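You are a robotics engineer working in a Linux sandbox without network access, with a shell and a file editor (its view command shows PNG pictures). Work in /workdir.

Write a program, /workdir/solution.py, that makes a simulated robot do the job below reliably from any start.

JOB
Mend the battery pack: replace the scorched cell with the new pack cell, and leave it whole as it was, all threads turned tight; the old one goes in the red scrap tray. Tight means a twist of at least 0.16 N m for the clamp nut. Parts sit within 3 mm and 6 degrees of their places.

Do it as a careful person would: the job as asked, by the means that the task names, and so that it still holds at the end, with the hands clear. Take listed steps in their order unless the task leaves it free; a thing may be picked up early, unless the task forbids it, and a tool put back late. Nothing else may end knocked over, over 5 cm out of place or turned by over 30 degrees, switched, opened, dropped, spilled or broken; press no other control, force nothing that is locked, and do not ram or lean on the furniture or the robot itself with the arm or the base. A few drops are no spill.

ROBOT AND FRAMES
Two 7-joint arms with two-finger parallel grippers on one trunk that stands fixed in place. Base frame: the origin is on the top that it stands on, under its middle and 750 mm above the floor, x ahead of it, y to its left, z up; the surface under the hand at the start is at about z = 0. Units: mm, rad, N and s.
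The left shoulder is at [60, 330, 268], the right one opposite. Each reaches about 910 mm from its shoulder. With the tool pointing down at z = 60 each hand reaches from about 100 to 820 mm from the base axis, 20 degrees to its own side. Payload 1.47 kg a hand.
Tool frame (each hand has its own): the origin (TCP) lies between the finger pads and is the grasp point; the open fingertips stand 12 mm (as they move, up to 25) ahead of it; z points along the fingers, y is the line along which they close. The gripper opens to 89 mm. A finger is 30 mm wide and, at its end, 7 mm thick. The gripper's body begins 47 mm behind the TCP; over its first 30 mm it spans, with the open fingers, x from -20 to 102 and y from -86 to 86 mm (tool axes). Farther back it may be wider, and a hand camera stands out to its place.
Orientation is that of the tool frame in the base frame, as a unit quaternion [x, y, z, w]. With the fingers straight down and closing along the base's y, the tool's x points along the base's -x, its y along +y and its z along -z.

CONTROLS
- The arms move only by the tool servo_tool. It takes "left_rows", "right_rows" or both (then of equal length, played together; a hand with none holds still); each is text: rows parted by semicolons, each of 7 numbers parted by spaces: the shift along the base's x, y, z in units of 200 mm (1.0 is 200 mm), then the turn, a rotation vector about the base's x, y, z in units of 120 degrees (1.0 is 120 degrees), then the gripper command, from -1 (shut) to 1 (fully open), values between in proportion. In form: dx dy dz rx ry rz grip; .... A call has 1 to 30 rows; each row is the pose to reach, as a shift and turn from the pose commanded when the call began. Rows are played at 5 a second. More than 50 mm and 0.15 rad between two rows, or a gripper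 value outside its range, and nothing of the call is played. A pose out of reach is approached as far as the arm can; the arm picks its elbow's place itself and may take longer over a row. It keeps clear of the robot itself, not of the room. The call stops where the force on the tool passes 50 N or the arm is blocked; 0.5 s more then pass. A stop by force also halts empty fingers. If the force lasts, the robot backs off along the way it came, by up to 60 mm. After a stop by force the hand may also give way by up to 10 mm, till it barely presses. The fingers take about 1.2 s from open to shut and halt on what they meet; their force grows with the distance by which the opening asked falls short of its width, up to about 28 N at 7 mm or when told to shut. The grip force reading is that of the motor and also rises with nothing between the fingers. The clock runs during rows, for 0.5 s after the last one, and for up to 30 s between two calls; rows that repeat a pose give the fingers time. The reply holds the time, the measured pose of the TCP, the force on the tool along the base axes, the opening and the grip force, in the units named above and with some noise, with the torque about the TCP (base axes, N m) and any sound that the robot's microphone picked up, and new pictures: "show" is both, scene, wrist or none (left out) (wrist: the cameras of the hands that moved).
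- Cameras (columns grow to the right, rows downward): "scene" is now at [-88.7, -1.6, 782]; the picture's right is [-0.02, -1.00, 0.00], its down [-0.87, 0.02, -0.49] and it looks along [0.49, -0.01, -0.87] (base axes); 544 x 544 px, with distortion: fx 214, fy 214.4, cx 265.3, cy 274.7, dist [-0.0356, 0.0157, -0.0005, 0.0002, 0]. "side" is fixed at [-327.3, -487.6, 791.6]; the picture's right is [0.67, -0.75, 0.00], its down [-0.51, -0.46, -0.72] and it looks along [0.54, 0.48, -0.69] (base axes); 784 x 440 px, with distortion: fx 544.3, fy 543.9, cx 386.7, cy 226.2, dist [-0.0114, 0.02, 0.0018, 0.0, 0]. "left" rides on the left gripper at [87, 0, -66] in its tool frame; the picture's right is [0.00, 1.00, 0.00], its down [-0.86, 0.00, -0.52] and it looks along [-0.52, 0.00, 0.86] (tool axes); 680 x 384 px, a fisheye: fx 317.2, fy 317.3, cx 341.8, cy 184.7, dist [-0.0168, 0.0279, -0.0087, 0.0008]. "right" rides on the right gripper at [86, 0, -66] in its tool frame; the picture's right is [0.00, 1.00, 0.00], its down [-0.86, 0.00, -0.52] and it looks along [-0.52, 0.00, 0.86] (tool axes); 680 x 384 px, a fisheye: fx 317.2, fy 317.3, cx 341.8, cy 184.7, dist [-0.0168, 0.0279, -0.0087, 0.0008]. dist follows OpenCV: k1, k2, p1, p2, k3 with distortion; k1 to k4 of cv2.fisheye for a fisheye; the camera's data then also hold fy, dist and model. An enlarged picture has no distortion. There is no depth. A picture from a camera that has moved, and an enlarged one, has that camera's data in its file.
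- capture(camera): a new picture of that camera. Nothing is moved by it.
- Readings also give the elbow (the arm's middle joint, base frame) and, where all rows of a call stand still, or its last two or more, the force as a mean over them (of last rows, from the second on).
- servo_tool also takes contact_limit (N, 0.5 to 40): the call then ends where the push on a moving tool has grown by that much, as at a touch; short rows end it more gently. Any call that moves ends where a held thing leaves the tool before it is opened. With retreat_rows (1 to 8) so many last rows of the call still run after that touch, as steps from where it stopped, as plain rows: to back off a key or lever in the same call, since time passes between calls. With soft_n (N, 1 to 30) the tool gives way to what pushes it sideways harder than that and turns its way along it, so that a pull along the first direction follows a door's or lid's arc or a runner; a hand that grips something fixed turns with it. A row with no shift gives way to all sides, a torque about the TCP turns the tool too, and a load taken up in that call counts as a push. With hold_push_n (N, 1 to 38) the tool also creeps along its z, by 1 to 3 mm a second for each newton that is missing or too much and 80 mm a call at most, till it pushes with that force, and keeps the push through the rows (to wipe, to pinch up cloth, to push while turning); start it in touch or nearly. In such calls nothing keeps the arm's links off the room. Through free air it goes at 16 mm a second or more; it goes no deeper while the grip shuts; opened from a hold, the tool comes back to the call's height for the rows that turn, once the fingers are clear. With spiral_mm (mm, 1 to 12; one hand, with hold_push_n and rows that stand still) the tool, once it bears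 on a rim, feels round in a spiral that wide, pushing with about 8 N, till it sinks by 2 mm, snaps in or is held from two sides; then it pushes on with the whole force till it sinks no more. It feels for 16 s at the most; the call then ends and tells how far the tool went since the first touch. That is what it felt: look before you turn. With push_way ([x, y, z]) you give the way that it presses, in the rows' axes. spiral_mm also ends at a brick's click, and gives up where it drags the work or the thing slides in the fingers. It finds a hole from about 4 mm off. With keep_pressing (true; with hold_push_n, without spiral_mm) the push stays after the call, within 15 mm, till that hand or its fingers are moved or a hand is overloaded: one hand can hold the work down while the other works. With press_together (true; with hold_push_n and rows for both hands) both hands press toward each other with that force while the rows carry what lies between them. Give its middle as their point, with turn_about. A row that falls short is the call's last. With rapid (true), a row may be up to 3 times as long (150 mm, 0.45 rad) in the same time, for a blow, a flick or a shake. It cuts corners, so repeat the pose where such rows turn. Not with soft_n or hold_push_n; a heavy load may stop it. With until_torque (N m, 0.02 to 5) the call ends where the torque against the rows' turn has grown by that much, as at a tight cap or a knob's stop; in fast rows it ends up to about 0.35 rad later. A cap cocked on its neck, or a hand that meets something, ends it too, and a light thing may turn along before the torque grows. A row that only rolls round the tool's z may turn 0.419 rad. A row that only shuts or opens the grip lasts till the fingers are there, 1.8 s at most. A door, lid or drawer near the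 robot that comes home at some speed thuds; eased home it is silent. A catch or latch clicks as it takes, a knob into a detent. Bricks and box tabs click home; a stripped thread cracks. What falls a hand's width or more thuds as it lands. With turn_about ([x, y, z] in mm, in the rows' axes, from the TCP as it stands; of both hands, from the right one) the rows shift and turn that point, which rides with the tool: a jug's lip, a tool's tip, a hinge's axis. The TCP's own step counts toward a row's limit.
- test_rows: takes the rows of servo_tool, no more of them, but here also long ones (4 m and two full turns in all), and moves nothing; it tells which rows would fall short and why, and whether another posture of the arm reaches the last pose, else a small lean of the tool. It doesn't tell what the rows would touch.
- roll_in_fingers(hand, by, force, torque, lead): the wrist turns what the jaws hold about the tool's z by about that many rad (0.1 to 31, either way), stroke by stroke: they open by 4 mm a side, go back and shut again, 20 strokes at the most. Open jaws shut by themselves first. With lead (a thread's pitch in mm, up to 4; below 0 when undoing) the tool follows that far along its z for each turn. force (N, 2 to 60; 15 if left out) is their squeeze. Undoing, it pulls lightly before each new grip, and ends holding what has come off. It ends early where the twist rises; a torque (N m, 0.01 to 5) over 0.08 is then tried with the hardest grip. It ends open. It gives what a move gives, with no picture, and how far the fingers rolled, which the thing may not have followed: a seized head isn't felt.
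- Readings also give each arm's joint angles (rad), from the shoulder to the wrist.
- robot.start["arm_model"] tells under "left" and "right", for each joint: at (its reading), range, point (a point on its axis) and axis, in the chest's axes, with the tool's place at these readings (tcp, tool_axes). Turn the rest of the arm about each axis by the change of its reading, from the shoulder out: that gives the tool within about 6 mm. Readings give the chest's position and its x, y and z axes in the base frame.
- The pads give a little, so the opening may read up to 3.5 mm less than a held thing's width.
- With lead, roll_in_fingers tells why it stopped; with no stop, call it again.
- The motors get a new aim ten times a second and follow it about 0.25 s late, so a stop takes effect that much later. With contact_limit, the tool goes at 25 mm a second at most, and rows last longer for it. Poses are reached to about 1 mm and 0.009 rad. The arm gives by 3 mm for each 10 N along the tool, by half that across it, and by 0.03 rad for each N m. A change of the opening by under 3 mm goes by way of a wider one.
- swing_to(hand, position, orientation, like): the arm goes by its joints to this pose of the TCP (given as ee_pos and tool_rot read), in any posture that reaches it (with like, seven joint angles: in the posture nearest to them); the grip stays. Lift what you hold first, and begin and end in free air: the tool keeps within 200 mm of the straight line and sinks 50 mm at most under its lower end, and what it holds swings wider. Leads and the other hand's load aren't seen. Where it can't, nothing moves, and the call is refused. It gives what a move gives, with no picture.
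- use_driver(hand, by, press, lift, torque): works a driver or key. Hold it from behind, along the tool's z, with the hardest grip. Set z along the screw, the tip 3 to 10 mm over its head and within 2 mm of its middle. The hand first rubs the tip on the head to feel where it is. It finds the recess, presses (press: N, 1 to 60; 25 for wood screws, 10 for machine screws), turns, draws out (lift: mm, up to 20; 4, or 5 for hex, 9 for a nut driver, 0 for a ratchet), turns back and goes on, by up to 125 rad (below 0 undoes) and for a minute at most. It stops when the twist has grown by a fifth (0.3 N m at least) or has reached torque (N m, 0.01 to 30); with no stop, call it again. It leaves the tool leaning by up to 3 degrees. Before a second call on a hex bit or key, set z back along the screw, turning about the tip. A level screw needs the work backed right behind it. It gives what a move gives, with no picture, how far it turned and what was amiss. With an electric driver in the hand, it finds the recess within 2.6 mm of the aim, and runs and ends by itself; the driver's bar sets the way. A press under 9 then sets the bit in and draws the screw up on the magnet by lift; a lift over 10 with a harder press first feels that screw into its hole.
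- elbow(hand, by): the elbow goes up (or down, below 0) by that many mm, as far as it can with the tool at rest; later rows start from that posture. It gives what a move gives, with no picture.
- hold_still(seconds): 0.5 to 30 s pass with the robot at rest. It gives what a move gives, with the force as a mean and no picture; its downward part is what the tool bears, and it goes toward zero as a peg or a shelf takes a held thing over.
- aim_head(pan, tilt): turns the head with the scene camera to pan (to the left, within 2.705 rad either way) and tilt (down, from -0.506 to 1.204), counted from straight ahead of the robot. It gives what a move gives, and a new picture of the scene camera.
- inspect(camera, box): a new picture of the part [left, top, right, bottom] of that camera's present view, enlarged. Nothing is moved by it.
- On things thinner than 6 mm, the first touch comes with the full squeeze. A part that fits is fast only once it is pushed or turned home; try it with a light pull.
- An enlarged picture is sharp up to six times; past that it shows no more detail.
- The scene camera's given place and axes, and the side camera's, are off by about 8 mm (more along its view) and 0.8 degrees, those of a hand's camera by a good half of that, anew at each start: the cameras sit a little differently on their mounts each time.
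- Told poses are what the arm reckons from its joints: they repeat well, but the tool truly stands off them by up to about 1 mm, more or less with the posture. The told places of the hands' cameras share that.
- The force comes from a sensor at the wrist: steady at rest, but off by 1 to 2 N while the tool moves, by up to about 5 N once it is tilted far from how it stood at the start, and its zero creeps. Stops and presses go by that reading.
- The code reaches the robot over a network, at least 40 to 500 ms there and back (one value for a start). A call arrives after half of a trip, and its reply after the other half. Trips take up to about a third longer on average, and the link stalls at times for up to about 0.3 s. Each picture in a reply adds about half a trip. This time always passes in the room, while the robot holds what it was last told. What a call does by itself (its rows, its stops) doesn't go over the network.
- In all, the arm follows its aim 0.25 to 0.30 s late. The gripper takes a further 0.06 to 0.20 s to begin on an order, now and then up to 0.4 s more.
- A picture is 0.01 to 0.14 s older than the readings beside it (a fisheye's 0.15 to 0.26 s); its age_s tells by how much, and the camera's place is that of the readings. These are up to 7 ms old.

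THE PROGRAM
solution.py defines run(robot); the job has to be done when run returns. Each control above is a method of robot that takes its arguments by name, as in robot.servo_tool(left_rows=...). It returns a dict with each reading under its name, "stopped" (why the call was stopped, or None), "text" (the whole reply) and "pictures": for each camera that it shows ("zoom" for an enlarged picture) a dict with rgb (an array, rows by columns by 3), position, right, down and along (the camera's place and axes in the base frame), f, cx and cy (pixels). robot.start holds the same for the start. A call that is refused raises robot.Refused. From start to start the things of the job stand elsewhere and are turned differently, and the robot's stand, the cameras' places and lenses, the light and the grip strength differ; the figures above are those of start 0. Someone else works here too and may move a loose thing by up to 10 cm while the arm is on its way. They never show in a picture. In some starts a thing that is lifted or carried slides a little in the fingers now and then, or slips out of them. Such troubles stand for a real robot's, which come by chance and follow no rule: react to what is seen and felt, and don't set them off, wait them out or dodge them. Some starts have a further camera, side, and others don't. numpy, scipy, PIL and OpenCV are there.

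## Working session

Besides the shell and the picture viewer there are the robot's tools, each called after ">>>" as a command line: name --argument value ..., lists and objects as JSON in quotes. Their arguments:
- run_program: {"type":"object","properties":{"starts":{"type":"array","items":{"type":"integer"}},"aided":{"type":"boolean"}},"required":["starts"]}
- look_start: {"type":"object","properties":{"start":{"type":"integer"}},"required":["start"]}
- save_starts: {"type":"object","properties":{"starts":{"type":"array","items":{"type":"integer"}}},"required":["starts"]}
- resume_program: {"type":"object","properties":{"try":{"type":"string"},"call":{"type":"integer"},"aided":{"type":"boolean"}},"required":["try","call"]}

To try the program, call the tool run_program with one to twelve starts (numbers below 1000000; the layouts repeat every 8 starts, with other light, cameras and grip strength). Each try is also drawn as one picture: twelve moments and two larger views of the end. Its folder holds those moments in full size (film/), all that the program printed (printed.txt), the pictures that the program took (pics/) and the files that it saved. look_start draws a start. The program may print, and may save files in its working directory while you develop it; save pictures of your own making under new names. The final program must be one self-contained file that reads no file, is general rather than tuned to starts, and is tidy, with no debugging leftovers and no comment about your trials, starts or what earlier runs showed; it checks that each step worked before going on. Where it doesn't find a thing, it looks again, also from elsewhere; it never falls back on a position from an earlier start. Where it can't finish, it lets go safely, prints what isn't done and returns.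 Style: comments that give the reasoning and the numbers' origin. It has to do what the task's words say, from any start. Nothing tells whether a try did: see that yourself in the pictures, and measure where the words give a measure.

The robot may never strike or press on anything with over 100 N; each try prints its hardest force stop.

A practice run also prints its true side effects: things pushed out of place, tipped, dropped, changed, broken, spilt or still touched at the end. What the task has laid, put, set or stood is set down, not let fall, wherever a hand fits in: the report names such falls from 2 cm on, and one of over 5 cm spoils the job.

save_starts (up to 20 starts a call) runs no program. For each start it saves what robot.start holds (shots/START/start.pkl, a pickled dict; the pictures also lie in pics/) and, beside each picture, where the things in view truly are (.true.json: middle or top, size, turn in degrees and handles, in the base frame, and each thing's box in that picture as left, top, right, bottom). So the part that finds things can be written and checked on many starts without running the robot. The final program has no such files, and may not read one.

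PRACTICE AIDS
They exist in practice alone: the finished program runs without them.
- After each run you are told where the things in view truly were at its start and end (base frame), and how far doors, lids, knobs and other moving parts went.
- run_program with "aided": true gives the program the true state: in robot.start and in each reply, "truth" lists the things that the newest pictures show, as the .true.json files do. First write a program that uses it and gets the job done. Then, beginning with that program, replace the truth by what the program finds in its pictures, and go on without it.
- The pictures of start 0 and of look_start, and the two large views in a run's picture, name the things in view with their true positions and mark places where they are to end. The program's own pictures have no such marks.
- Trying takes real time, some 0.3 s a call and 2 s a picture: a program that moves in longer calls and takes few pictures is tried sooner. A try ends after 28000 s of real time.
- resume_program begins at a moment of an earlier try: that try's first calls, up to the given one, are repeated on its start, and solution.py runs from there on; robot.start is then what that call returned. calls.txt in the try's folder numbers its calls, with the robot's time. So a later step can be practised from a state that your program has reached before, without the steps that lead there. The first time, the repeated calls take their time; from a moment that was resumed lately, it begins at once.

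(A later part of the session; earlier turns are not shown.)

```bash
cd /workdir; cat src/c_arm.py src/d_room.py
```

```text
# -------------------------------------------------------------------- moving

FINGERTIP = 25.0                        # nearly shut fingers end this far ahead of the TCP
FINGER_HALF = 15.0                      # half a finger's width
ROLL_RANGE = 168 * DEG                  # of the wrist, either way from the arm's bearing


class Stance(namedtuple('Stance', 'x y z heading lean opening')):
    """A pose of the hand, and the gap between its fingers.

    `heading` is where the camera stands out to. A `lean` below 0 tilts the wrist
    that way too, about the line along which the fingers close.
    """

    @property
    def point(self):
        return np.array(self[:3])

    def raised(self, by):
        return self._replace(z=self.z + by)


def attitude(stances):
    heading, lean = np.asarray(stances).T[3:5]
    return Rotation.from_euler('ZXY', np.transpose([heading, np.full_like(lean, np.pi), lean]))


# How a thing sits in the fingers: its place in the tool frame, its heading less
# the hand's, and the lean of the hand at which it is level.
Hold = namedtuple('Hold', 'offset twist lean')


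class Arm:
    def __init__(self, robot, side):
        self.robot, self.side = robot, side
        self.shoulder = np.array([60.0, 330.0 if side == 'left' else -330.0, 268.0])
        # Straight ahead of the shoulder and higher than all that stands on the table.
        self.rest = Stance(330.0, self.shoulder[1], 400.0, 0.0, 0.0, 60.0)
        # The pack's heading is to the left. Over it, each hand points away from its shoulder.
        self.plain_twist = np.pi if side == 'left' else 0.0
        self.fix = np.zeros(6)          # see View
        self.load = self.hold = None
        self.read(robot.start, 0.0)
        self.aim, self.aim_turn = self.stance, self.turn
        self.idle_force = self.idle_twist = 0.0

    def read(self, reply, heading):
        def reading(name):
            return reply.get(f'{self.side}_{name}')

        self.turn = Rotation.from_quat(reading('tool_rot'))
        x, y, z = self.turn.as_matrix().T
        heading += wrap(np.arctan2(y[0], -y[1]) - heading)
        self.stance = Stance(*reading('ee_pos'), heading, np.arctan2(x[2], -z[2]), reading('gripper_width'))
        self.force = (reading('mean force') or reading('force'))[2]
        self.twist = reading('torque')[2]
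        # Left to itself, the elbow creeps round the shoulder until a joint is at its end.
        self.wound_up = abs(reading('joint angles')[0]) > 2 or abs(reading('joint angles')[2]) > 1.5

    def bearing(self, place):
        return np.arctan2(place[1] - self.shoulder[1], place[0] - self.shoulder[0])

    def easiest(self, heading, place, period=2 * np.pi):
        """Of the headings that do the same, the one with the least roll of the wrist."""
        return self.bearing(place) + wrap(heading - self.bearing(place), period)

    def lift_to_reach(self, stances, margin):
        """How much higher each stance has to be for the arm to take it.

        By the arm's model the wrist lies 247 mm behind the TCP and 76 mm off the
        tool's axis. The elbow lets it come 155 to 580 mm from the shoulder.
        """
        axis = attitude(stances).apply(UP)
        flange = stances[:, :3] - 247 * axis - self.shoulder
        outward = flange * [1, 1, 0]
        outward -= axis * np.sum(outward * axis, 1, keepdims=True)
        wrist = flange - 76 * outward / np.linalg.norm(outward, axis=1, keepdims=True)
        spare = (155 + margin) ** 2 - wrist[:, 0] ** 2 - wrist[:, 1] ** 2
        lift = np.where(spare > 0, np.sqrt(np.abs(spare)) - wrist[:, 2], -np.inf)
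        overwound = np.abs(stances[:, 3] - self.bearing(stances.T)) > ROLL_RANGE
        return np.where(overwound | (np.linalg.norm(wrist, axis=1) > 580), 9999, lift)

    def body(self, stances):
        """Points on the underside of the hand, and of its load unless it is open, for each stance."""
        load = None if stances[:, 5].all() else self.load
        gap = (load.shape.width if load else stances[:, 5].max()) / 2
        # From the fingertips back: x from and to, y from and to (both ways), z.
        boxes = [(-15, 15, gap, gap + 9, FINGERTIP), (-15, 15, gap, gap + 13, 8), (-15, 15, gap, gap + 24, -21),
                 (-25, 25, 0, 52 + 0.8 * gap, -42), (73, 109, 0, 22, -67), (-55, 55, 0, 55, -85)]
        points = np.array([(x, side * y, z) for x0, x1, y0, y1, z in boxes for x in np.linspace(x0, x1, 3)
                           for y in np.linspace(y0, y1, 3) for side in (-1, 1)])
        if load:
            foot = load.shape.outline()[0][::3] - load.height * UP
            level = attitude(Stance(0, 0, 0, -self.hold.twist, self.hold.lean, 0))
            points = np.vstack([points, self.hold.offset + level.inv().apply(foot)])
        return stances[:, None, :3] + points @ attitude(stances).inv().as_matrix()

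    def unwind(self):
        """Brings the arm to rest in a posture with the elbow up and the wrist mid-range."""
        self.move(self.aim._replace(z=max(self.aim.z, self.rest.z)), strict=False)
        self.read(self.robot.swing_to(hand=self.side, position=list(self.rest[:3]),
                                      orientation=attitude(self.rest).as_quat().tolist(),
                                      like=[0, -0.8, 0, 2.3, 0, 1.5, 0]), 0.0)
        self.aim, self.aim_turn = self.stance._replace(opening=self.aim.opening), self.turn

    def move(self, *ways, step=35, pause=0, strict=True, **options):
        """Goes straight from stance to stance. Tells whether a limit in `options` ended it."""
        rows, last = [], np.array(self.aim)
        for way in map(np.array, ways):
            shift, turn = np.linalg.norm((way - last)[:3]), np.hypot(*(way - last)[3:5])
            # A row may turn by 0.15 rad, or by 0.419 if it only rolls the hand.
            rolls = bool(rows) and shift < 1 and way[4] == last[4] == 0
            count = int(max(shift / step, turn / (0.4 if rolls else 0.13))) + 1
            rows += [Stance(*row[:5], 0 if self.load else way[5]) for row in np.linspace(last, way, count + 1)[1:]]
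            last = way
        rows += rows[-1:] * pause
        for first in range(0, len(rows), 30):
            stopped, miss = self.play(rows[first:first + 30], options)
            if stopped and options:
                return True
            if stopped or (miss > 8 and strict):
                raise Misfit(f'the {self.side} arm did not get where it was sent')
        return False

    def as_rows(self, stances):
        """The stances as the robot takes them: shifts and turns from its present aim."""
        def numbers(row):
            turn = (attitude(row) * self.aim_turn.inv()).as_rotvec()
            if abs(turn[2] - (row.heading - self.aim.heading)) > np.pi:
                turn *= 1 - 2 * np.pi / np.linalg.norm(turn)
            return [*(row.point - self.aim.point) / 200, *turn / (120 * DEG), np.clip(row.opening / 44.5 - 1, -1, 1)]

        return {f'{self.side}_rows': ';'.join(' '.join(f'{n:.5f}' for n in numbers(row)) for row in stances)}

    def reaches(self, stances):
        """Asks the robot, which also knows how near the hand may come to its own column."""
        return 'fall short' not in self.robot.test_rows(**self.as_rows(stances))['text']

    def play(self, rows, options):
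        reply = self.robot.servo_tool(**self.as_rows(rows), **options)
        end = rows[-1]
        self.read(reply, (rows[0].heading + end.heading) / 2 if reply['stopped'] else end.heading)
        # A turn counts by what it does to the end of a plate.
        miss = max(np.linalg.norm(self.stance.point - end.point), 75 * (self.turn * attitude(end).inv()).magnitude())
        self.aim, self.aim_turn = end, attitude(end)
        if reply['stopped'] or miss > 2.5:
            self.forget_aim()
        if self.load and self.stance.opening < self.load.shape.width - 6:
            self.load.pose, lost, self.load = self.load_pose(), self.load, None
            raise Lost(lost, 'slipped out of the fingers')
        return reply['stopped'], miss

    def forget_aim(self):
        """Rows count from the robot's aim; after a stop that is where the hand stands."""
        self.aim, self.aim_turn = self.stance._replace(opening=self.aim.opening), self.turn

    def settle(self, stance):
        """Takes a stance in free air as exactly as the arm can, and notes the sensor's zero."""
        self.move(stance, pause=2)
        if np.linalg.norm(self.stance.point - stance.point) > 0.6:
            self.forget_aim()
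            self.move(stance, pause=2)
        self.idle_force, self.idle_twist = self.force, self.twist

    def feel(self, stance, force=3, step=3):
        """Goes slowly towards a stance; tells whether the hand met something."""
        return self.move(stance, step=step, contact_limit=force)

    def press(self, force, **options):
        """Lets the hand sink until it bears down with that force."""
        self.move(self.aim, pause=8, strict=False, hold_push_n=force, push_way=[0, 0, -1], **options)
        self.forget_aim()

    def lift_out(self, height, pull):
        """Lifts what is gripped, unless that takes more than `pull`: the pack tips at 4 N and lifts at 6 to 9."""
        start = self.aim
        for rise in (2, 5, height):
            self.move(start.raised(rise), step=8, pause=3, strict=False)
            if self.idle_force - self.force > pull:
                self.move(start, step=4, strict=False)
                return False
        return True

    def set_opening(self, opening):
        self.move(self.aim._replace(opening=opening))

    def grasp(self, thing):
        self.set_opening(0)
        # The pads give by up to 3.5 mm.
        if not -4 < self.stance.opening - thing.shape.width < 3:
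            raise Misfit(f'the fingers did not close on the {thing.name}')
        self.take_over(thing)

    def take_over(self, thing):
        self.load, thing.in_pack = thing, False
        self.note_hold(thing.pose)

    def release(self):
        thing, self.load.pose, self.load = self.load, self.load_pose(), None
        self.set_opening(thing.shape.width + 8)

    def note_hold(self, pose):
        twist = 0.0 if self.load.round else wrap(pose[3] - self.stance.heading)
        lean = self.aim.lean + pose[4] * np.cos(pose[3] - self.stance.heading)
        self.hold = Hold(self.turn.inv().apply(pose[:3] - self.stance.point), twist, lean)

    def load_pose(self):
        offset, twist, lean = self.hold
        return np.array([*self.stance.point + self.turn.apply(offset),
                         self.stance.heading + twist, (lean - self.aim.lean) * np.cos(twist), 0])

    def stance_for(self, pose):
        """The stance that brings the load, level, to this pose."""
        stance = Stance(0, 0, 0, self.easiest(pose[3] - self.hold.twist, pose), self.hold.lean, 0)
        return Stance(*pose[:3] - attitude(stance).apply(self.hold.offset), *stance[3:])

    def look(self):
        return View(self.robot.capture(camera=self.side)['pictures'][self.side], self.fix)

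    def zoom(self, view, thing, pose):
        """An enlarged view of the thing, which is sharper than the wide one."""
        ring = 1.1 * thing.shape.outline()[0] + 12 * thing.shape.outline()[1]
        pixels = view.project(turn_of(pose).apply(np.vstack([ring, ring - thing.height * UP])) + pose[:3])
        frame = np.array(view.rgb.shape[1::-1])
        size = np.clip(np.ptp(pixels, axis=0).max(), 120, frame.min())
        corner = np.clip((pixels.min(0) + pixels.max(0) - size) / 2, 0, frame - size)
        reply = self.robot.inspect(camera=self.side, box=[int(v) for v in (*corner, *corner + size)])
        return View(reply['pictures']['zoom'], self.fix, view.white)


# ------------------------------------------------------------- keeping clear

CLUTTER = 120.0                         # height allowed for things that the program does not know


class Room:
    """What stands on the table, as a height over each place."""

    def __init__(self, arms, things):
        self.things = things
        # What is fixed, as (shape, pose): the camera mast's foot, bracket and pole,
        # the arms' columns, and the walls 650 ahead of the robot and 740 to its right.
        self.blocks = [(disc(104), (0, 0, 70, 0)), (Shape(130, 54, 5), (8, 0, 110, 0)), (disc(40), (-25, 0, 800, 0)),
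                       *((disc(126), (*arm.shoulder[:2], 340, 0)) for arm in arms),
                       *((Shape(2000, 2000, 0), (x, y, 2000, 0)) for x, y in ((1650, 0), (0, -1740)))]
        self.drawing = None             # place of the drawing on the leaflet
        self.surveys = {}               # a wide view of the table from each arm

    def height(self, points, margin, ignore=None):
        x, y = points[..., 0], points[..., 1]
        # The leaflet faces the robot. It is 420 wide and 193 deep, and its face
        # rises by 2 in 1 to 265. Its foot's middle is 26 nearer than the drawing
        # and 100 to the left of it.
        depth, aside = x - (self.drawing[0] - 26) + margin, y - (self.drawing[1] + 100)
        height = np.clip(2 * depth, 0, 265) * ((np.abs(aside) < 210 + margin) & (depth < 193 + 2 * margin))
        known = [(t.shape, t.pose) for t in self.things if t.pose is not None and t is not ignore]
        for shape, pose in self.blocks + known:
            (c, s, _), u, v = towards(pose[3]), x - pose[0], y - pose[1]
            height = np.maximum(height, pose[2] * (shape.distance(c * u + s * v, c * v - s * u) < margin))
        return height

    def bare(self, points):
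        """Whether the table under these points was empty in the survey of their side."""
        def seen(view):
            pixels = view.project(points * [1, 1, 0]).reshape(-1, points.shape[-2], 2)
            return view.read(view.mask('table'), pixels).reshape(points.shape[:-1]) > 0.5

        return np.where(points[..., 1] > 0, seen(self.surveys['left']), seen(self.surveys['right']))

    def lift(self, arm, stances, margin, ignore=None):
        """How much higher each stance has to be, to be in reach and clear of all that is known."""
        stances = np.array(stances, float).reshape(-1, 6)
        body = arm.body(stances)
        overlap = self.height(body, margin, ignore or arm.load) - body[..., 2]
        return np.maximum(overlap.max(1), arm.lift_to_reach(stances, margin))

    def risk(self, stances):
        """How deep the camera, which stands out farthest, dips into where unknown things may be."""
        stances = np.array(stances, float)
        housing = np.array([(x, y, -67) for x in (75, 100, 125) for y in (-36, -18, 0, 18, 36)])
        points = stances[:, None, :3] + housing @ attitude(stances).inv().as_matrix()
        unknown = ~self.bare(points) & (self.height(points, 10) == 0)
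        return (np.maximum(CLUTTER + 10 - points[..., 2], 0) * unknown).mean(1)

    def route(self, arm, goal):
        """The stances of a low way to the goal, straight or with one bend; none if there is no way."""
        start, end = np.array(arm.aim), np.array(goal)
        middle, far = (start + end) / 2, apart(start, end) > 40
        detours = [middle + [dx, dy, 0, 0, 0, 0] for dx in range(-120, 121, 30) for dy in range(-120, 121, 60)]
        for margin, bends in ((12, detours) if far else (3, [middle]), (3, detours)):
            options = []
            for bend in bends:
                way = np.vstack([np.linspace(start, bend, 10), np.linspace(bend, end, 10)])
                way[:, 2] = 0
                z = max(self.lift(arm, way, margin).max() + 8, min(start[2], end[2]))
                if bends is detours:
                    z = max(z, CLUTTER + 8 - arm.body(way)[..., 2].min())
                options.append((z + 0.1 * (apart(start, bend) + apart(bend, end)), z, bend))
            _, z, bend = min(options, key=lambda option: option[0])
            if z < 450:
                return [Stance(*s[:2], max(s[2], z), *s[3:]) for s in (start, bend, end)] + [goal]
        return []

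    def leads_to(self, arm, stance):
        """Whether the hand gets there from above, and a little nearer to its column and lower as well."""
        way = self.route(arm, stance.raised(35))
        worst = Stance(*stance.point - 5 * (towards(arm.bearing(stance)) + UP), *stance[3:])
        return bool(way) and arm.reaches(way + [worst])

    def admits(self, arm, stance, margin):
        return not self.risk([stance]).any() and self.lift(arm, stance, margin) <= 0

    def free_places(self, arm, thing):
        """Poses on empty table, the nearest and roomiest first, where the upright hand can take the thing."""
        places = [arm.shoulder + (dx, dy, 0) for dx in range(120, 480, 12) for dy in range(-228, 229, 12)]
        places.sort(key=lambda place: apart(place, arm.shoulder))
        headings = np.sign(arm.shoulder[1]) * np.array([-90, 0, 90]) * DEG
        for margin in (24, 15):
            u, v = np.meshgrid(np.linspace(-1, 1, 15) * (thing.shape.length / 2 + 12),
                               np.linspace(-1, 1, 7) * (thing.shape.width / 2 + margin))
            for place, heading in itertools.product(places, headings):
                ground = place + np.outer(u, towards(heading)) + np.outer(v, towards(heading + np.pi / 2))
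                grip = Stance(*place[:2], max(thing.height, FINGERTIP) + 8, heading, 0, thing.shape.width + 16)
                if (self.bare(ground).all() and not self.height(ground, 5, arm.load).any()
                        and self.admits(arm, grip, margin - 12)):
                    yield np.array([*place[:2], thing.height, heading + arm.plain_twist, 0, 0])

    def parking_place(self, arm, later):
        """A pose for the load. The nearest places are left to the `later` parts, so none is carried over another."""
        count = len(self.blocks)
        for thing in later:
            self.blocks += [(thing.shape, pose) for pose in itertools.islice(self.free_places(arm, thing), 1)]
        turns = np.outer(np.arange(0, 360, 30) * DEG if arm.load.round else 0, np.eye(6)[3])
        poses = (pose + turn for pose in self.free_places(arm, arm.load) for turn in turns)
        poses = (pose for pose in poses if self.admits(arm, arm.stance_for(pose).raised(8), 6))
        pose = next((pose for pose in poses if self.leads_to(arm, arm.stance_for(pose))), None)
        del self.blocks[count:]
        if pose is None:
            raise Stuck(f'there is no free place for the {arm.load.name}')
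        return pose
```

```bash
cd /workdir; sed -n 1,330p src/e_job.py
```

```text
# ------------------------------------------------------------------- the job

ATTEMPTS = 5
STROKE = 180 * DEG                      # from the wrist's end of roll to where the camera nears the other arm
NUT_PULL = 2.5                          # N: a nut that bears this pull is on its thread
TIGHT = 0.16                            # N m, as the job asks


def finger_drop(lean):
    """From the TCP down to the fingers' lowest corner."""
    return FINGERTIP * np.cos(lean) + FINGER_HALF * abs(np.sin(lean))


def grip_stance(thing, heading, lean, depth, play, shift=0):
    """The stance in which the fingers' lowest corner reaches `depth` down the thing's sides, `shift` along it."""
    corner = FINGER_HALF * np.cos(lean) - FINGERTIP * abs(np.sin(lean))
    # Leaning fingers hold near that corner, but 7 mm within their edge.
    place = thing.pose[:3] + turn_of(thing.pose).apply([shift, 0, 0])
    place -= np.sign(lean) * max(7 - corner, 0) * towards(heading)
    return Stance(*place + (finger_drop(lean) - depth) * UP, heading, lean, thing.shape.width + play)


def grips_on(thing, arm, play):
    """All the ways to take a loose thing, as (how awkward it is, stance)."""
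    turns = range(0, 360, 15) if thing.round else (0, 180)
    shifts = [0] if thing.round else np.linspace(-0.37, 0.37, 7) * thing.shape.length
    # A standing cell is taken by its top; for anything else the fingers nearly reach the table.
    depth = 15 if thing.height > FINGERTIP else thing.height - 1.3
    for turn, shift, lean in itertools.product(turns, shifts, (0, -10, -20, -30, -40, 15, 30)):
        heading = arm.easiest(thing.pose[3] - arm.plain_twist + turn * DEG, thing.pose)
        awkward = 1.7 * abs(lean) + abs(shift) + (5 * abs(heading - arm.aim.heading) if thing.round else turn / 3)
        yield awkward, grip_stance(thing, heading, lean * DEG, depth, play, shift)


def turned(stance, angle):
    """A stance turned along the posts' thread."""
    return stance._replace(heading=stance.heading + angle).raised(angle / (2 * np.pi) * PITCH)


class Job:
    def __init__(self, robot):
        self.robot = robot
        self.arms = [Arm(robot, 'left'), Arm(robot, 'right')]
        self.arm = self.arms[0]         # one arm works at a time, the other is at rest
        self.spacer, self.plates, self.tray = make_spacer(), make_plates(), make_tray()
        self.nuts = [make_nut('left nut', POST), make_nut('right nut', -POST)]
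        self.old_cell, self.new_cell = make_scorched_cell(), make_new_cell()
        self.room = Room(self.arms, [*make_frame(), self.spacer, *self.plates, *self.nuts,
                                     self.old_cell, self.new_cell, self.tray])
        self.tight_top = {}             # the height of each nut as it was found, by touch

    def steps(self):
        """All there is to do, in its order, as (words, action, arguments)."""
        return [('finding the pack', self.get_ready),
                *((f'looking round with the {arm.side} hand', self.survey, arm) for arm in self.arms),
                ('finding the new cell and the red tray', self.find_the_rest),
                *((f'taking off the {t.name}', self.take_off, t) for t in self.nuts + self.plates[::-1]),
                ('finding the scorched cell', self.find_scorched_cell),
                ('putting the scorched cell in the red tray', self.scrap, self.old_cell),
                *((f'fitting the {t.name}', self.install, t) for t in [self.new_cell] + self.plates),
                *((f'screwing on the {t.name}', self.screw_on, t) for t in self.nuts[::-1]),
                ('tightening the nuts', self.tighten)]

    def persist(self, action, *arguments):
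        """Does a step, and does it over where it has not worked."""
        lost = None
        for attempt in range(ATTEMPTS):
            try:
                if attempt:
                    self.back_off()
                if self.arm.wound_up:
                    self.arm.unwind()
                if lost:
                    self.look_for(lost)
                    lost = None
                return action(*arguments)
            except Misfit as trouble:
                print(f'Trying again: {trouble}')
                if isinstance(trouble, Lost):
                    lost = trouble.thing
        raise Stuck(f'it did not work in {ATTEMPTS} attempts')

    def back_off(self):
        """Frees the hand: what it holds is parked, anything else is let go."""
        arm = self.arm
        if arm.load:
            self.lift_load(max(POST_TOP + 12 + arm.load.height - arm.load_pose()[2], 10))
            self.park()
            self.see_pack()
        else:
            arm.set_opening(min(arm.stance.opening + 8, 60))
            arm.move(arm.aim.raised(40), step=8, strict=False)

    def travel(self, goal):
        way = self.room.route(self.arm, goal)
        if not way:
            raise Misfit(f'there is no way for the {self.arm.side} hand')
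        self.arm.move(*way, pause=1)

    def use(self, arm):
        """Changes arms. Each reckons places a little differently, so it glances at the pack for itself."""
        if arm is not self.arm:
            self.travel(self.arm.rest)
            self.arm, layer = arm, self.top_layer()
            self.travel(self.above(layer, layer.pose, 90))
            if self.sight(layer, arm.look(), layer.pose, 110):
                self.place_pack(layer.pose)

    def nearest_arm(self, place):
        return min(self.arms, key=lambda arm: apart(arm.shoulder, place))

    def arm_for(self, place):
        """The working arm goes on, unless it is empty and the place is well over on the other's side."""
        beyond = -place[1] * np.sign(self.arm.shoulder[1])
        return self.arm if self.arm.load or beyond < 70 else self.nearest_arm(place)

    # Finding things

    def get_ready(self):
        for arm in self.arms:
            arm.unwind()
        self.find_pack_and_leaflet()

    def survey(self, arm):
        self.arm = arm
        self.calibrate()
        # The hand's camera looks back at the fingers; leaning lets it see ahead.
        self.travel(arm.rest._replace(lean=20 * DEG, opening=88))
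        self.room.surveys[arm.side] = view = arm.look()
        for thing in (self.tray, self.new_cell):
            if thing.pose is None:
                self.sight(thing, view, arm.rest, 240)
        self.travel(arm.rest)

    def find_the_rest(self):
        """Nothing is taken apart before all that the job needs has been seen."""
        for thing in (self.tray, self.new_cell):
            if thing.pose is None:
                self.locate(thing)

    def find_pack_and_leaflet(self):
        """By the head's camera, to within some 20 mm."""
        lid, drawing = self.plates[-1], make_drawing()
        for pan, tilt in ((0, 1.2), (0, 0.95), (0.5, 1.1), (-0.5, 1.1)):
            view = View(self.robot.aim_head(pan=pan, tilt=tilt)['pictures']['scene'])
            for pose in rough_poses(view, lid, (250, 0), lid.seat, 250):
                # The true lid has a nut on either end.
                ends = [at(pose[:3] + nut.station * towards(pose[3]), nut.seat - 3) for nut in self.nuts]
                blue = [at(pose[:3] + x * towards(pose[3]), lid.seat) for x in (-35, 0, 35)]
                if min(view.share('blue', p, 8) for p in blue) < 0.6 or max(view.share('blue', p, 6) for p in ends) > 0.6:
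                    continue
                for place in rough_poses(view, drawing, (250, 0), drawing.height, 250):
                    if apart(place, pose) > 90:
                        self.place_pack([*pose[:3], np.pi / 2 + wrap(pose[3] - np.pi / 2, np.pi)])
                        self.room.drawing = place[:2]
                        return
        raise Stuck('the pack and its leaflet are not to be seen')

    def calibrate(self):
        """Finds how the hand's camera sits on its mount, from six views of the closed pack.

        As told, it is some 5 mm and 0.5 degrees off; the holes allow 1 mm.
        """
        arm, lid = self.arm, self.plates[-1]
        rims, views, poses, before = self.rims_of(lid), [], [], lid.pose
        for shift, z, turn in ((0, 310, 0), (0, 195, 0), (45, 195, 80), (-45, 195, 80), (0, 195, 150), (0, 310, 150)):
            heading = arm.easiest(lid.pose[3], lid.pose, np.pi)
            place = lid.pose[:3] + shift * towards(heading)
            place[0] = max(place[0], 105)       # the open hand passes the mast from here on
            self.travel(Stance(*at(place, z), heading - np.sign(heading) * turn * DEG, 0, 70))
            view, spread = arm.look(), (10, 10, 10, 0.1, 0, 0)
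            guesses = [pose for error in (-8, 8) for pose in rough_poses(view, lid, lid.pose, lid.seat + error, 110, 2)
                       if apart(pose, self.room.drawing) > 70]
            pose, _ = best_fit(view, rims, guesses + [lid.pose], spread)
            views.append(arm.zoom(view, lid, pose))
            pose, quality = fit_pose(views[-1], rims, pose, spread)
            if quality < SEEN:
                raise Misfit('the lid is not clearly seen')
            pose[3] = lid.pose[3] + wrap(pose[3] - lid.pose[3], np.pi)
            poses.append(pose)
            self.place_pack(pose)
        pose, arm.fix, quality = mounting(views, poses, Outline(rims), lid.seat)
        if quality < SEEN:
            arm.fix = np.zeros(6)
            raise Misfit('the views of the pack do not agree')
        self.place_pack(pose)
        # What the head's camera got wrong about the pack, it got wrong about the leaflet too.
        if apart(pose, before) < 35:
            self.room.drawing = self.room.drawing + (pose - before)[:2]

    def seat_of(self, thing):
        pack = self.spacer.pose
        return np.array([*at(pack[:3] + thing.station * towards(pack[3]), thing.seat), pack[3], 0, 0])

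    def along_pack(self, arm):
        return arm.easiest(self.spacer.pose[3] - arm.plain_twist, self.spacer.pose)

    def place_pack(self, pose):
        self.spacer.pose = np.array(pose)
        for thing in self.room.things:
            if thing.in_pack:
                thing.pose = self.seat_of(thing)

    def top_layer(self):
        return [layer for layer in [self.spacer] + self.plates if layer.in_pack][-1]

    def rims_of(self, thing):
        """The nuts hide the ends of the lid, and stand in for them."""
        nuts = [nut for nut in self.nuts if nut.in_pack and thing is self.plates[-1]]
        return [*thing.rims, *(NUT_RIM._replace(x=nut.station, z=NUT_RIM.z + nut.height) for nut in nuts)]

    def see_pack(self):
        """Looks where the pack is now (it is loose), and that its top layer lies as it should."""
        layer = self.top_layer()
        view = self.locate(layer)
        self.place_pack(layer.pose)
        return view

    def levels(self, thing, place, reach=0):
        """The heights at which the top of a level thing can be, within `reach` of that place."""
        if thing.in_pack:
            return [thing.seat]
        levels = [thing.height]
        if (thing is self.new_cell and thing.round) or (thing is not self.tray and self.tray.covers(place)):
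            levels.append(TRAY_FLOOR + thing.height)
        if thing is not self.tray and self.spacer.covers(place, 30 + reach):
            levels += [z + thing.height for z in (BASE_TOP, max(self.top_layer().seat, CELL_TOP), POST_TOP)]
        return levels

    def sight(self, thing, view, centre, span):
        """Looks for a thing in a view, and notes its pose if it is there."""
        rims, last = self.rims_of(thing), thing.pose
        turning = 0 if thing.round else 0.1
        heights = {round(z / 25): z for z in self.levels(thing, centre, span / 3)[::-1]}.values()
        blots = [blot for z in heights for blot in rough_poses(view, thing, centre, z, span)]
        # One small outline by itself is more easily matched by chance.
        best = least = 0.5 if len(rims) == 1 and thing.shape.length < 70 else SEEN
        for blot in sorted(blots, key=lambda blot: apart(blot, centre)) + [last] * (last is not None):
            if not thing.in_pack and self.is_taken(blot, thing):
                continue
            close = self.arm.zoom(view, thing, blot)
            guesses = [blot] + rough_poses(close, thing, blot, blot[2], 10, 1)
            if last is not None and apart(last, blot) < 25:
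                guesses.append(last * [1, 1, 1, 1, 0, 0])
            pose, quality = best_fit(close, rims, guesses, (5, 5, 5, turning, 0, 0))
            level = min(self.levels(thing, pose), key=lambda z: abs(z - pose[2]))
            if abs(level - pose[2]) < 0.035 * (close.origin[2] - level):
                # The line of sight is surer than the distance along it.
                pose[:3] += (pose[:3] - close.origin) * (level - pose[2]) / (pose[2] - close.origin[2])
                pose, quality = fit_pose(close, rims, pose, (5, 5, 0, turning, 0, 0), reaches=(2, 1.5))
            elif thing.in_pack or pose[2] < level:
                quality = 0
            if not (thing.round or thing.in_pack or thing is self.tray) and quality < 0.7:
                # A part that has fallen may lie askew on something.
                guesses = [blot + [*(close.origin - blot[:3]) * nearer, 0, pitch, 0]
                           for nearer in (0.03, 0.08) for pitch in (-0.2, 0, 0.2)]
                askew, better = best_fit(close, rims, guesses, (8, 8, 10, turning, 0.2, 0.2))
                if 0.8 * better > max(quality, SEEN) and askew[2] > thing.height:
                    pose, quality = askew, better
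            if quality > best:
                if last is not None and np.cos(pose[3] - last[3]) < 0:
                    pose[3:] = pose[3] + np.pi, -pose[4], -pose[5]
                thing.pose, best = pose, quality
            # Things that merely resemble it stay under this.
            if best > 0.6:
                break
        return best > least

    def spot(self, thing, *where):
        """As `sight`, for a thing that may have fallen over."""
        for form in thing.forms:
            thing.assume(form)
            if self.sight(thing, *where):
                return True
        return False

    def is_taken(self, pose, thing):
        """Whether what shows there is something else: a print on the leaflet, the robot, its twin."""
        spine = np.outer([-0.5, 0, 0.5], towards(pose[3])) * (thing.shape.length - thing.shape.width)
        height = self.room.height(pose[:3] + spine, -3, thing).min()
        return height > pose[2] - 3 and height != self.tray.height

    def above(self, thing, place, height):
        """The stance from which to look down on a thing: along it, if it is a plate."""
        arm = self.arm
        if thing.round or thing is self.tray or place is not thing.pose:
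            headings = arm.easiest(arm.aim.heading + np.arange(0, 360, 30) * DEG, place)
        else:
            headings = arm.easiest(place[3] + np.array([0, np.pi]), place)
        opening = 0 if arm.load else min(thing.shape.width + 20, 56)
        stances = [Stance(*place[:3] + height * UP, heading, 0, opening) for heading in headings]
        lifts = np.maximum(self.room.lift(arm, stances, 12) + 8, 0)
        wanted = arm.aim.heading if len(headings) > 2 else arm.easiest(place[3] - arm.plain_twist, place)
        best = np.argmin(lifts + 10 * np.abs(headings - wanted) + 8 * np.abs(headings - arm.bearing(place)))
        return stances[best].raised(lifts[best])

    def lookouts(self, thing):
        """Brings the hand to one place after another from which the thing may show."""
        last = thing.pose
        places = [np.array([x, side * y, 0]) for x, y in ((120, 130), (230, 330), (420, 330), (250, 520), (450, 540))
                  for side in (-1, 1)]
        places.sort(key=lambda place: apart(place, self.arm.aim if last is None else last))
        looks = [] if last is None else [(last, 90, 110), (last, 250, 220)]
        for place, height, span in looks + [(place, 330, 240) for place in places if not thing.in_pack]:
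            self.use(self.arm_for(place))
            self.travel(self.above(thing, place, height))
            yield place, span

    def locate(self, thing):
        """Finds a thing, and returns a view of it from straight above."""
        for centre, span in self.lookouts(thing):
            for _ in range(3):
                view = self.arm.look()
                if not self.spot(thing, view, centre, span):
                    break
                stance, aim = self.above(thing, thing.pose, 90), self.arm.aim
                if np.linalg.norm(stance.point - aim.point) < 12 and abs(stance.heading - aim.heading) < 0.15:
                    return view
                self.use(self.arm_for(thing.pose))
                self.travel(self.above(thing, thing.pose, 90))
                centre, span = thing.pose, 110
        raise Stuck(f'the {thing.name} is nowhere to be seen')

    def look_for(self, thing):
        """Finds a part that was lost. Over the pack, it may have fallen into its seat."""
        if thing in (self.old_cell, self.new_cell) and apart(thing.pose, self.seat_of(thing)) < 10:
            # Too little shows of a cell in its hole.
            thing.in_pack = abs(self.touch(thing, 30) - thing.seat) < 2
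        if not thing.in_pack:
            self.locate(thing)
```

```bash
cd /workdir; sed -n 330,800p src/e_job.py
```

```text
            self.locate(thing)
            thing.in_pack = np.linalg.norm((thing.pose - self.seat_of(thing))[:3]) < 3

    def find_scorched_cell(self):
        """It is the one without a white cap."""
        view, cell = self.see_pack(), self.old_cell
        caps = []
        for cell.station in CELL_STATIONS:
            caps.append(view.paleness(self.seat_of(cell)[:3], 5))
        darkest, second = np.argsort(caps)[:2]
        if caps[darkest] > 0.6 * caps[second]:
            raise Misfit('no cell looks scorched')
        cell.station = self.new_cell.station = CELL_STATIONS[darkest]
        cell.pose = self.seat_of(cell)

    # Taking things up and putting them down

    def plan_grip(self, thing):
        """The arm and stance that take a loose thing most plainly and with the most room."""
        options = []
        for arm, play in itertools.product(self.arms, (14, 7)):
            costs, grips = zip(*grips_on(thing, arm, play))
            costs = np.array(costs) + 5 * self.room.risk(grips) - 2 * play + 150 * (arm is not self.arm)
            options += [(costs[i], arm, grips[i]) for i in np.flatnonzero(self.room.lift(arm, grips, 3, thing) < 1)]
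        for _, arm, grip in sorted(options, key=lambda option: option[0]):
            if self.room.leads_to(arm, grip):
                return arm, grip
        raise Misfit(f'no hand gets at the {thing.name}')

    def pick_up(self, thing):
        self.locate(thing)
        arm, grip = self.plan_grip(thing)
        self.use(arm)
        planned = thing.pose
        self.travel(grip.raised(35))
        if not self.sight(thing, arm.look(), planned, 60) or apart(thing.pose, planned) > 6:
            raise Misfit(f'the {thing.name} has been moved')
        turn = 0 if thing.round else wrap(thing.pose[3] - planned[3], np.pi)
        self.take(thing, Stance(*grip.point + (thing.pose - planned)[:3], grip.heading + turn, *grip[4:]), 35)

    def fetch(self, thing):
        """Takes a loose thing so that it can be fitted. From an awkward place, it is first moved to a better one."""
        for _ in range(3):
            self.pick_up(thing)
            offset, twist, lean = self.arm.hold
            # A nut turns about the tool's axis. A plate goes back the same way round as it came off.
            if (abs(offset[0]) < 12 and abs(lean) < (2 if thing in self.nuts else 32 if thing.round else 12) * DEG
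                    and (thing.round or np.cos(twist - self.arm.plain_twist) > 0)):
                return
            self.park()
            self.see_pack()
        raise Misfit(f'the {thing.name} cannot be taken as it has to be')

    def reach_down(self, grip):
        self.travel(grip.raised(25))
        self.arm.settle(grip.raised(25))
        if self.arm.feel(grip, 4) and self.arm.stance.z > grip.z + 2:
            raise Misfit('the fingers met something on their way down')

    def take(self, thing, grip, height):
        self.reach_down(grip)
        self.arm.grasp(thing)
        self.lift_load(height)

    def lift_load(self, height):
        arm, thing = self.arm, self.arm.load
        # The heaviest plate weighs 1.4 N, and the posts rub a little.
        if not arm.lift_out(height, NUT_PULL if thing in self.nuts else 5):
            arm.release()
            raise Lost(thing, 'is caught on the pack')

    def measure_hold(self):
        """Looks how the load sits in the fingers now; tells whether it showed clearly."""
        arm, thing = self.arm, self.arm.load
        expected = arm.load_pose()
        view = arm.zoom(arm.look(), thing, expected)
        slid = [expected + [*arm.turn.apply([x, 0, z]), 0, 0, 0] for x in (-4, 0, 4) for z in range(-8, 9, 4)]
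        tilted = [guess + [0, 0, 0, 0, tilt, 0] for guess in slid[::2] for tilt in (-0.15, 0, 0.15)]
        quality = SEEN
        # Depth and tilt show poorly in one view, so a change is believed only if it fits much better.
        for guesses, shift, tilt in (([expected], 0.7, 0), (slid, 3, 0), (tilted, 3, 0.1)):
            spread = (shift, shift, shift, 0 if thing.round else 0.01, tilt, 0)
            pose, better = best_fit(view, thing.rims, guesses, spread, reaches=(3, 2, 1.5, 1.5))
            if 0.75 * better > quality:
                arm.note_hold(pose)
                quality = better
        return quality > SEEN

    def set_down(self, pose):
        arm, thing = self.arm, self.arm.load
        self.travel(arm.stance_for(pose).raised(35))
        # A plate may have tipped in the fingers; nuts and cells hang straight.
        if not thing.round:
            self.measure_hold()
        goal = arm.stance_for(pose)
        arm.move(goal.raised(25))
        if not arm.feel(goal.raised(-12), 2.5, step=2) or arm.stance.z > goal.z + 8:
            self.room.blocks.append((disc(30), pose))
            raise Misfit(f'the {thing.name} did not come to stand where it should')
        arm.release()
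        arm.move(arm.aim.raised(30), step=10)

    def park(self):
        later = [plate for plate in self.plates if plate.in_pack and self.old_cell.in_pack]
        self.set_down(self.room.parking_place(self.arm, later))

    # Opening the pack

    def take_off(self, thing):
        if thing.in_pack:
            # The parts are parked on the side where the scorched cell has to go.
            self.use(self.nearest_arm(self.tray.pose))
            self.see_pack()
            if thing in self.nuts:
                self.unscrew(thing)
            else:
                grip = grip_stance(thing, self.along_pack(self.arm), 0, thing.height - 1, 8)
                self.take(thing, grip, POST_TOP + 12 + thing.height - thing.seat)
        else:
            self.pick_up(thing)
        self.park()
        self.locate(thing)

    def scrap(self, cell):
        if cell.in_pack:
            self.use(self.nearest_arm(self.tray.pose))
            self.see_pack()
            # The spacer leaves 11 mm of the cell free. The lean lets the hand work near its own shoulder.
            self.take(cell, grip_stance(cell, self.along_pack(self.arm), -20 * DEG, 9.5, 8), 75)
        elif not self.tray.holds(cell):
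            self.pick_up(cell)
        if self.arm.load:
            self.locate(self.tray)
            arm, tray = self.arm, self.tray.pose
            spots = [tray[:3] + turn_of(tray).apply([x, y, 0]) for x in (0, -12, 12, -24, 24) for y in (0, -9, 9)]
            headings = arm.bearing(tray) + np.array([0, -1, 1]) if cell.round else tray[3] + np.array([0, np.pi])
            poses = np.array([[*at(spot, TRAY_FLOOR + cell.height), way, 0, 0] for way in headings for spot in spots])
            lifts = self.room.lift(arm, [arm.stance_for(pose) for pose in poses], 8)
            self.set_down(poses[np.maximum(lifts, self.tray.height).argmin()])
        self.locate(self.tray)
        self.locate(cell)
        if not self.tray.holds(cell):
            raise Misfit(f'the {cell.name} is not in the {self.tray.name}')

    # Closing the pack

    def install(self, thing):
        if not thing.in_pack:
            self.fetch(thing)
            self.insert(thing)
        self.see_pack()

    def bring_over(self, thing, heading):
        """Holds the load exactly over its seat, just higher than the posts. Returns the stance in the seat."""
        arm, seat = self.arm, self.seat_of(thing)
        seat[3] = heading
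        lift = POST_TOP + 6 + thing.height - thing.seat
        self.travel(arm.stance_for(seat).raised(lift + 10))
        if not self.measure_hold():
            raise Misfit(f'the {thing.name} does not show clearly in the fingers')
        arm.settle(arm.stance_for(seat).raised(lift))
        return arm.stance_for(seat)

    def insert(self, thing):
        arm = self.arm
        goal = self.bring_over(thing, self.along_pack(arm) if thing.round else self.spacer.pose[3])
        # The fingers meet the spacer some 4 mm before a cell is home; it sinks the rest by itself.
        home = max(goal.z, SPACER_TOP + finger_drop(goal.lean))
        for _ in range(8):
            before = arm.stance.z
            if not arm.feel(arm.aim._replace(z=home - 5), 5, step=2):
                raise Misfit(f'the {thing.name} has missed the pack')
            if arm.stance.z < home + 2.5:
                break
            # Only a part that is held up is moved about; one that is on the posts would drag the pack.
            if arm.stance.z > before - 1.5:
                arm.press(7, spiral_mm=4)
        else:
            raise Misfit(f'the {thing.name} does not go in')
        arm.release()
        thing.in_pack, thing.pose = True, self.seat_of(thing)
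        arm.move(arm.aim.raised(30), step=10)
        if thing.round and abs(self.touch(thing) - thing.seat) > 2:
            raise Stuck(f'the {thing.name} has not sunk into its seat')

    def touch(self, thing, reach=13):
        """The height of a part's top in the pack, felt with the shut fingers from `reach` over its seat."""
        arm, seat = self.arm, self.seat_of(thing)
        stance = Stance(*seat[:3] + FINGERTIP * UP, self.along_pack(arm), 0, 0)
        self.travel(stance.raised(reach + 5)._replace(opening=arm.aim.opening))
        arm.set_opening(0)
        arm.settle(stance.raised(reach))
        arm.feel(stance.raised(-5), 3, step=1)
        top = arm.stance.z - FINGERTIP
        arm.move(stance.raised(reach + 5))
        return top

    # The nuts

    def at_nut(self, nut, top, side):
        """The open hand round the head of a nut, wound to one side of its stroke."""
        seat = self.seat_of(nut)
        heading = self.arm.bearing(seat) / 8 + side * STROKE / 2
        return Stance(*at(seat, top + FINGERTIP - 12), heading, 0, nut.shape.width + 8)

    def stroke(self, nut, angle):
        """Takes a new grip and turns the nut by `angle` (above 0 undoes it), following the thread."""
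        arm = self.arm
        start = self.at_nut(nut, 0, -np.sign(angle))._replace(z=arm.aim.z)
        shut = start._replace(opening=0)
        arm.move(start._replace(heading=arm.aim.heading), start, shut, turned(shut, angle))
        if arm.stance.opening < nut.shape.width - 6:
            nut.in_pack = False
            raise Lost(nut, 'has left its post')

    def let_go_of(self, nut):
        self.arm.set_opening(nut.shape.width + 8)
        self.arm.move(self.arm.aim.raised(25), step=10)

    def top_of(self, nut):
        top = self.touch(nut)
        if top < nut.seat - 3.5:
            nut.in_pack = False
            raise Lost(nut, 'is not on its post')
        return top

    def unscrew(self, nut):
        arm = self.arm
        top = self.top_of(nut)
        self.tight_top.setdefault(nut, top)
        grip = self.at_nut(nut, top, -1)
        self.reach_down(grip)
        # The thread holds for about seven turns; the post's tip has none.
        for count in range(1, 22):
            self.stroke(nut, STROKE)
            risen = top - self.tight_top[nut] + count * STROKE / (2 * np.pi) * PITCH
            if risen > 6.5 and arm.lift_out(20, NUT_PULL):
                nut.pose[2] = top + arm.stance.z - grip.z
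                arm.take_over(nut)
                return
        raise Misfit(f'the {nut.name} does not come off')

    def start_thread(self, nut):
        arm = self.arm
        goal = self.bring_over(nut, self.at_nut(nut, 0, 1).heading)
        if not arm.feel(goal.raised(2), 4, step=1):
            raise Misfit(f'the {nut.name} has missed its post')
        # The post's pointed tip centres the nut, which sinks by 4 mm to the thread.
        arm.press(4)
        if arm.load_pose()[2] - nut.height > POST_TOP - 1.5:
            raise Misfit(f'the {nut.name} does not slip over its post')
        start = Stance(*arm.stance.point, *goal[3:])
        arm.move(start, turned(start, -STROKE))
        arm.load, nut.in_pack, nut.pose = None, True, self.seat_of(nut)
        for _ in range(2):
            self.stroke(nut, -STROKE)
        if arm.lift_out(20, NUT_PULL):
            arm.load, nut.in_pack = nut, False
            raise Misfit(f'the {nut.name} has not caught its thread')
        self.let_go_of(nut)

    def screw_on(self, nut):
        """Leaves the nut 1 mm short: drawn down alone, it would lever up the lid's other end."""
        if not nut.in_pack:
            self.fetch(nut)
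            self.start_thread(nut)
        for _ in range(3):
            self.see_pack()
            top = self.top_of(nut)
            angle = (top - self.tight_top[nut] - 0.7) / PITCH * 2 * np.pi
            if angle < np.pi:
                return
            self.reach_down(self.at_nut(nut, top, 1))
            count = int(angle / STROKE) + 1
            for _ in range(count):
                self.stroke(nut, -angle / count)
            self.let_go_of(nut)
        raise Misfit(f'the {nut.name} does not go down its thread')

    def tighten(self):
        # The first nut is tried again once the second bears on the lid as well.
        for nut in self.nuts + self.nuts[:1]:
            self.see_pack()
            self.draw_tight(nut)
            self.let_go_of(nut)
        for nut in self.nuts:
            if abs(self.touch(nut) - self.tight_top[nut]) > 2:
                raise Stuck(f'the {nut.name} is tight, but not at the height that it had')
        self.see_pack()

    def draw_tight(self, nut):
        """Turns on in small steps, and no further than needed.

        The twist grows over the last half turn. A single reading is off by up to
        0.1 N m, so the mean of the last few has to exceed TIGHT by a safe margin.
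        """
        arm, readings = self.arm, [0.0] * 16
        grip = self.at_nut(nut, self.tight_top[nut] + 2.5, 1)
        self.reach_down(grip)
        for _ in range(6):
            self.stroke(nut, -0.01)
            # 2 mm lower the arm bears down with 5 N, which keeps the loose pack from turning along.
            arm.move(arm.aim.raised(-2))
            end = arm.aim.heading - STROKE + 0.3
            while arm.aim.heading > end:
                arm.move(turned(arm.aim, -0.12 if max(readings[-3:]) > 0.12 else -0.3))
                readings.append(arm.twist - arm.idle_twist)
                if any(np.mean(readings[-n:]) > TIGHT + margin for n, margin in ((3, 0.11), (6, 0.08), (16, 0.04))):
                    return
            arm.set_opening(grip.opening)
            arm.move(arm.aim._replace(z=grip.z))
        raise Stuck(f'the {nut.name} does not get tight')

    def finish(self):
        """Leaves the hands empty and clear of the work."""
        try:
            self.back_off()
        except (Misfit, Stuck):
            if self.arm.load:
                self.arm.feel(self.arm.aim._replace(z=FINGERTIP))
                self.arm.release()
        self.travel(self.arm.rest)


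def run(robot):
    job = Job(robot)
    steps = job.steps()
    try:
        while steps:
            job.persist(*steps[0][1:])
            print('Done:', steps.pop(0)[0])
    except (Stuck, robot.Refused) as reason:
        print(f'Giving up: {reason}')
        print('Not done:', '; '.join(step[0] for step in steps))
    try:
        job.finish()
    except (Misfit, robot.Refused) as reason:
        print(f'Not done: taking the hand back to its rest ({reason})')
```

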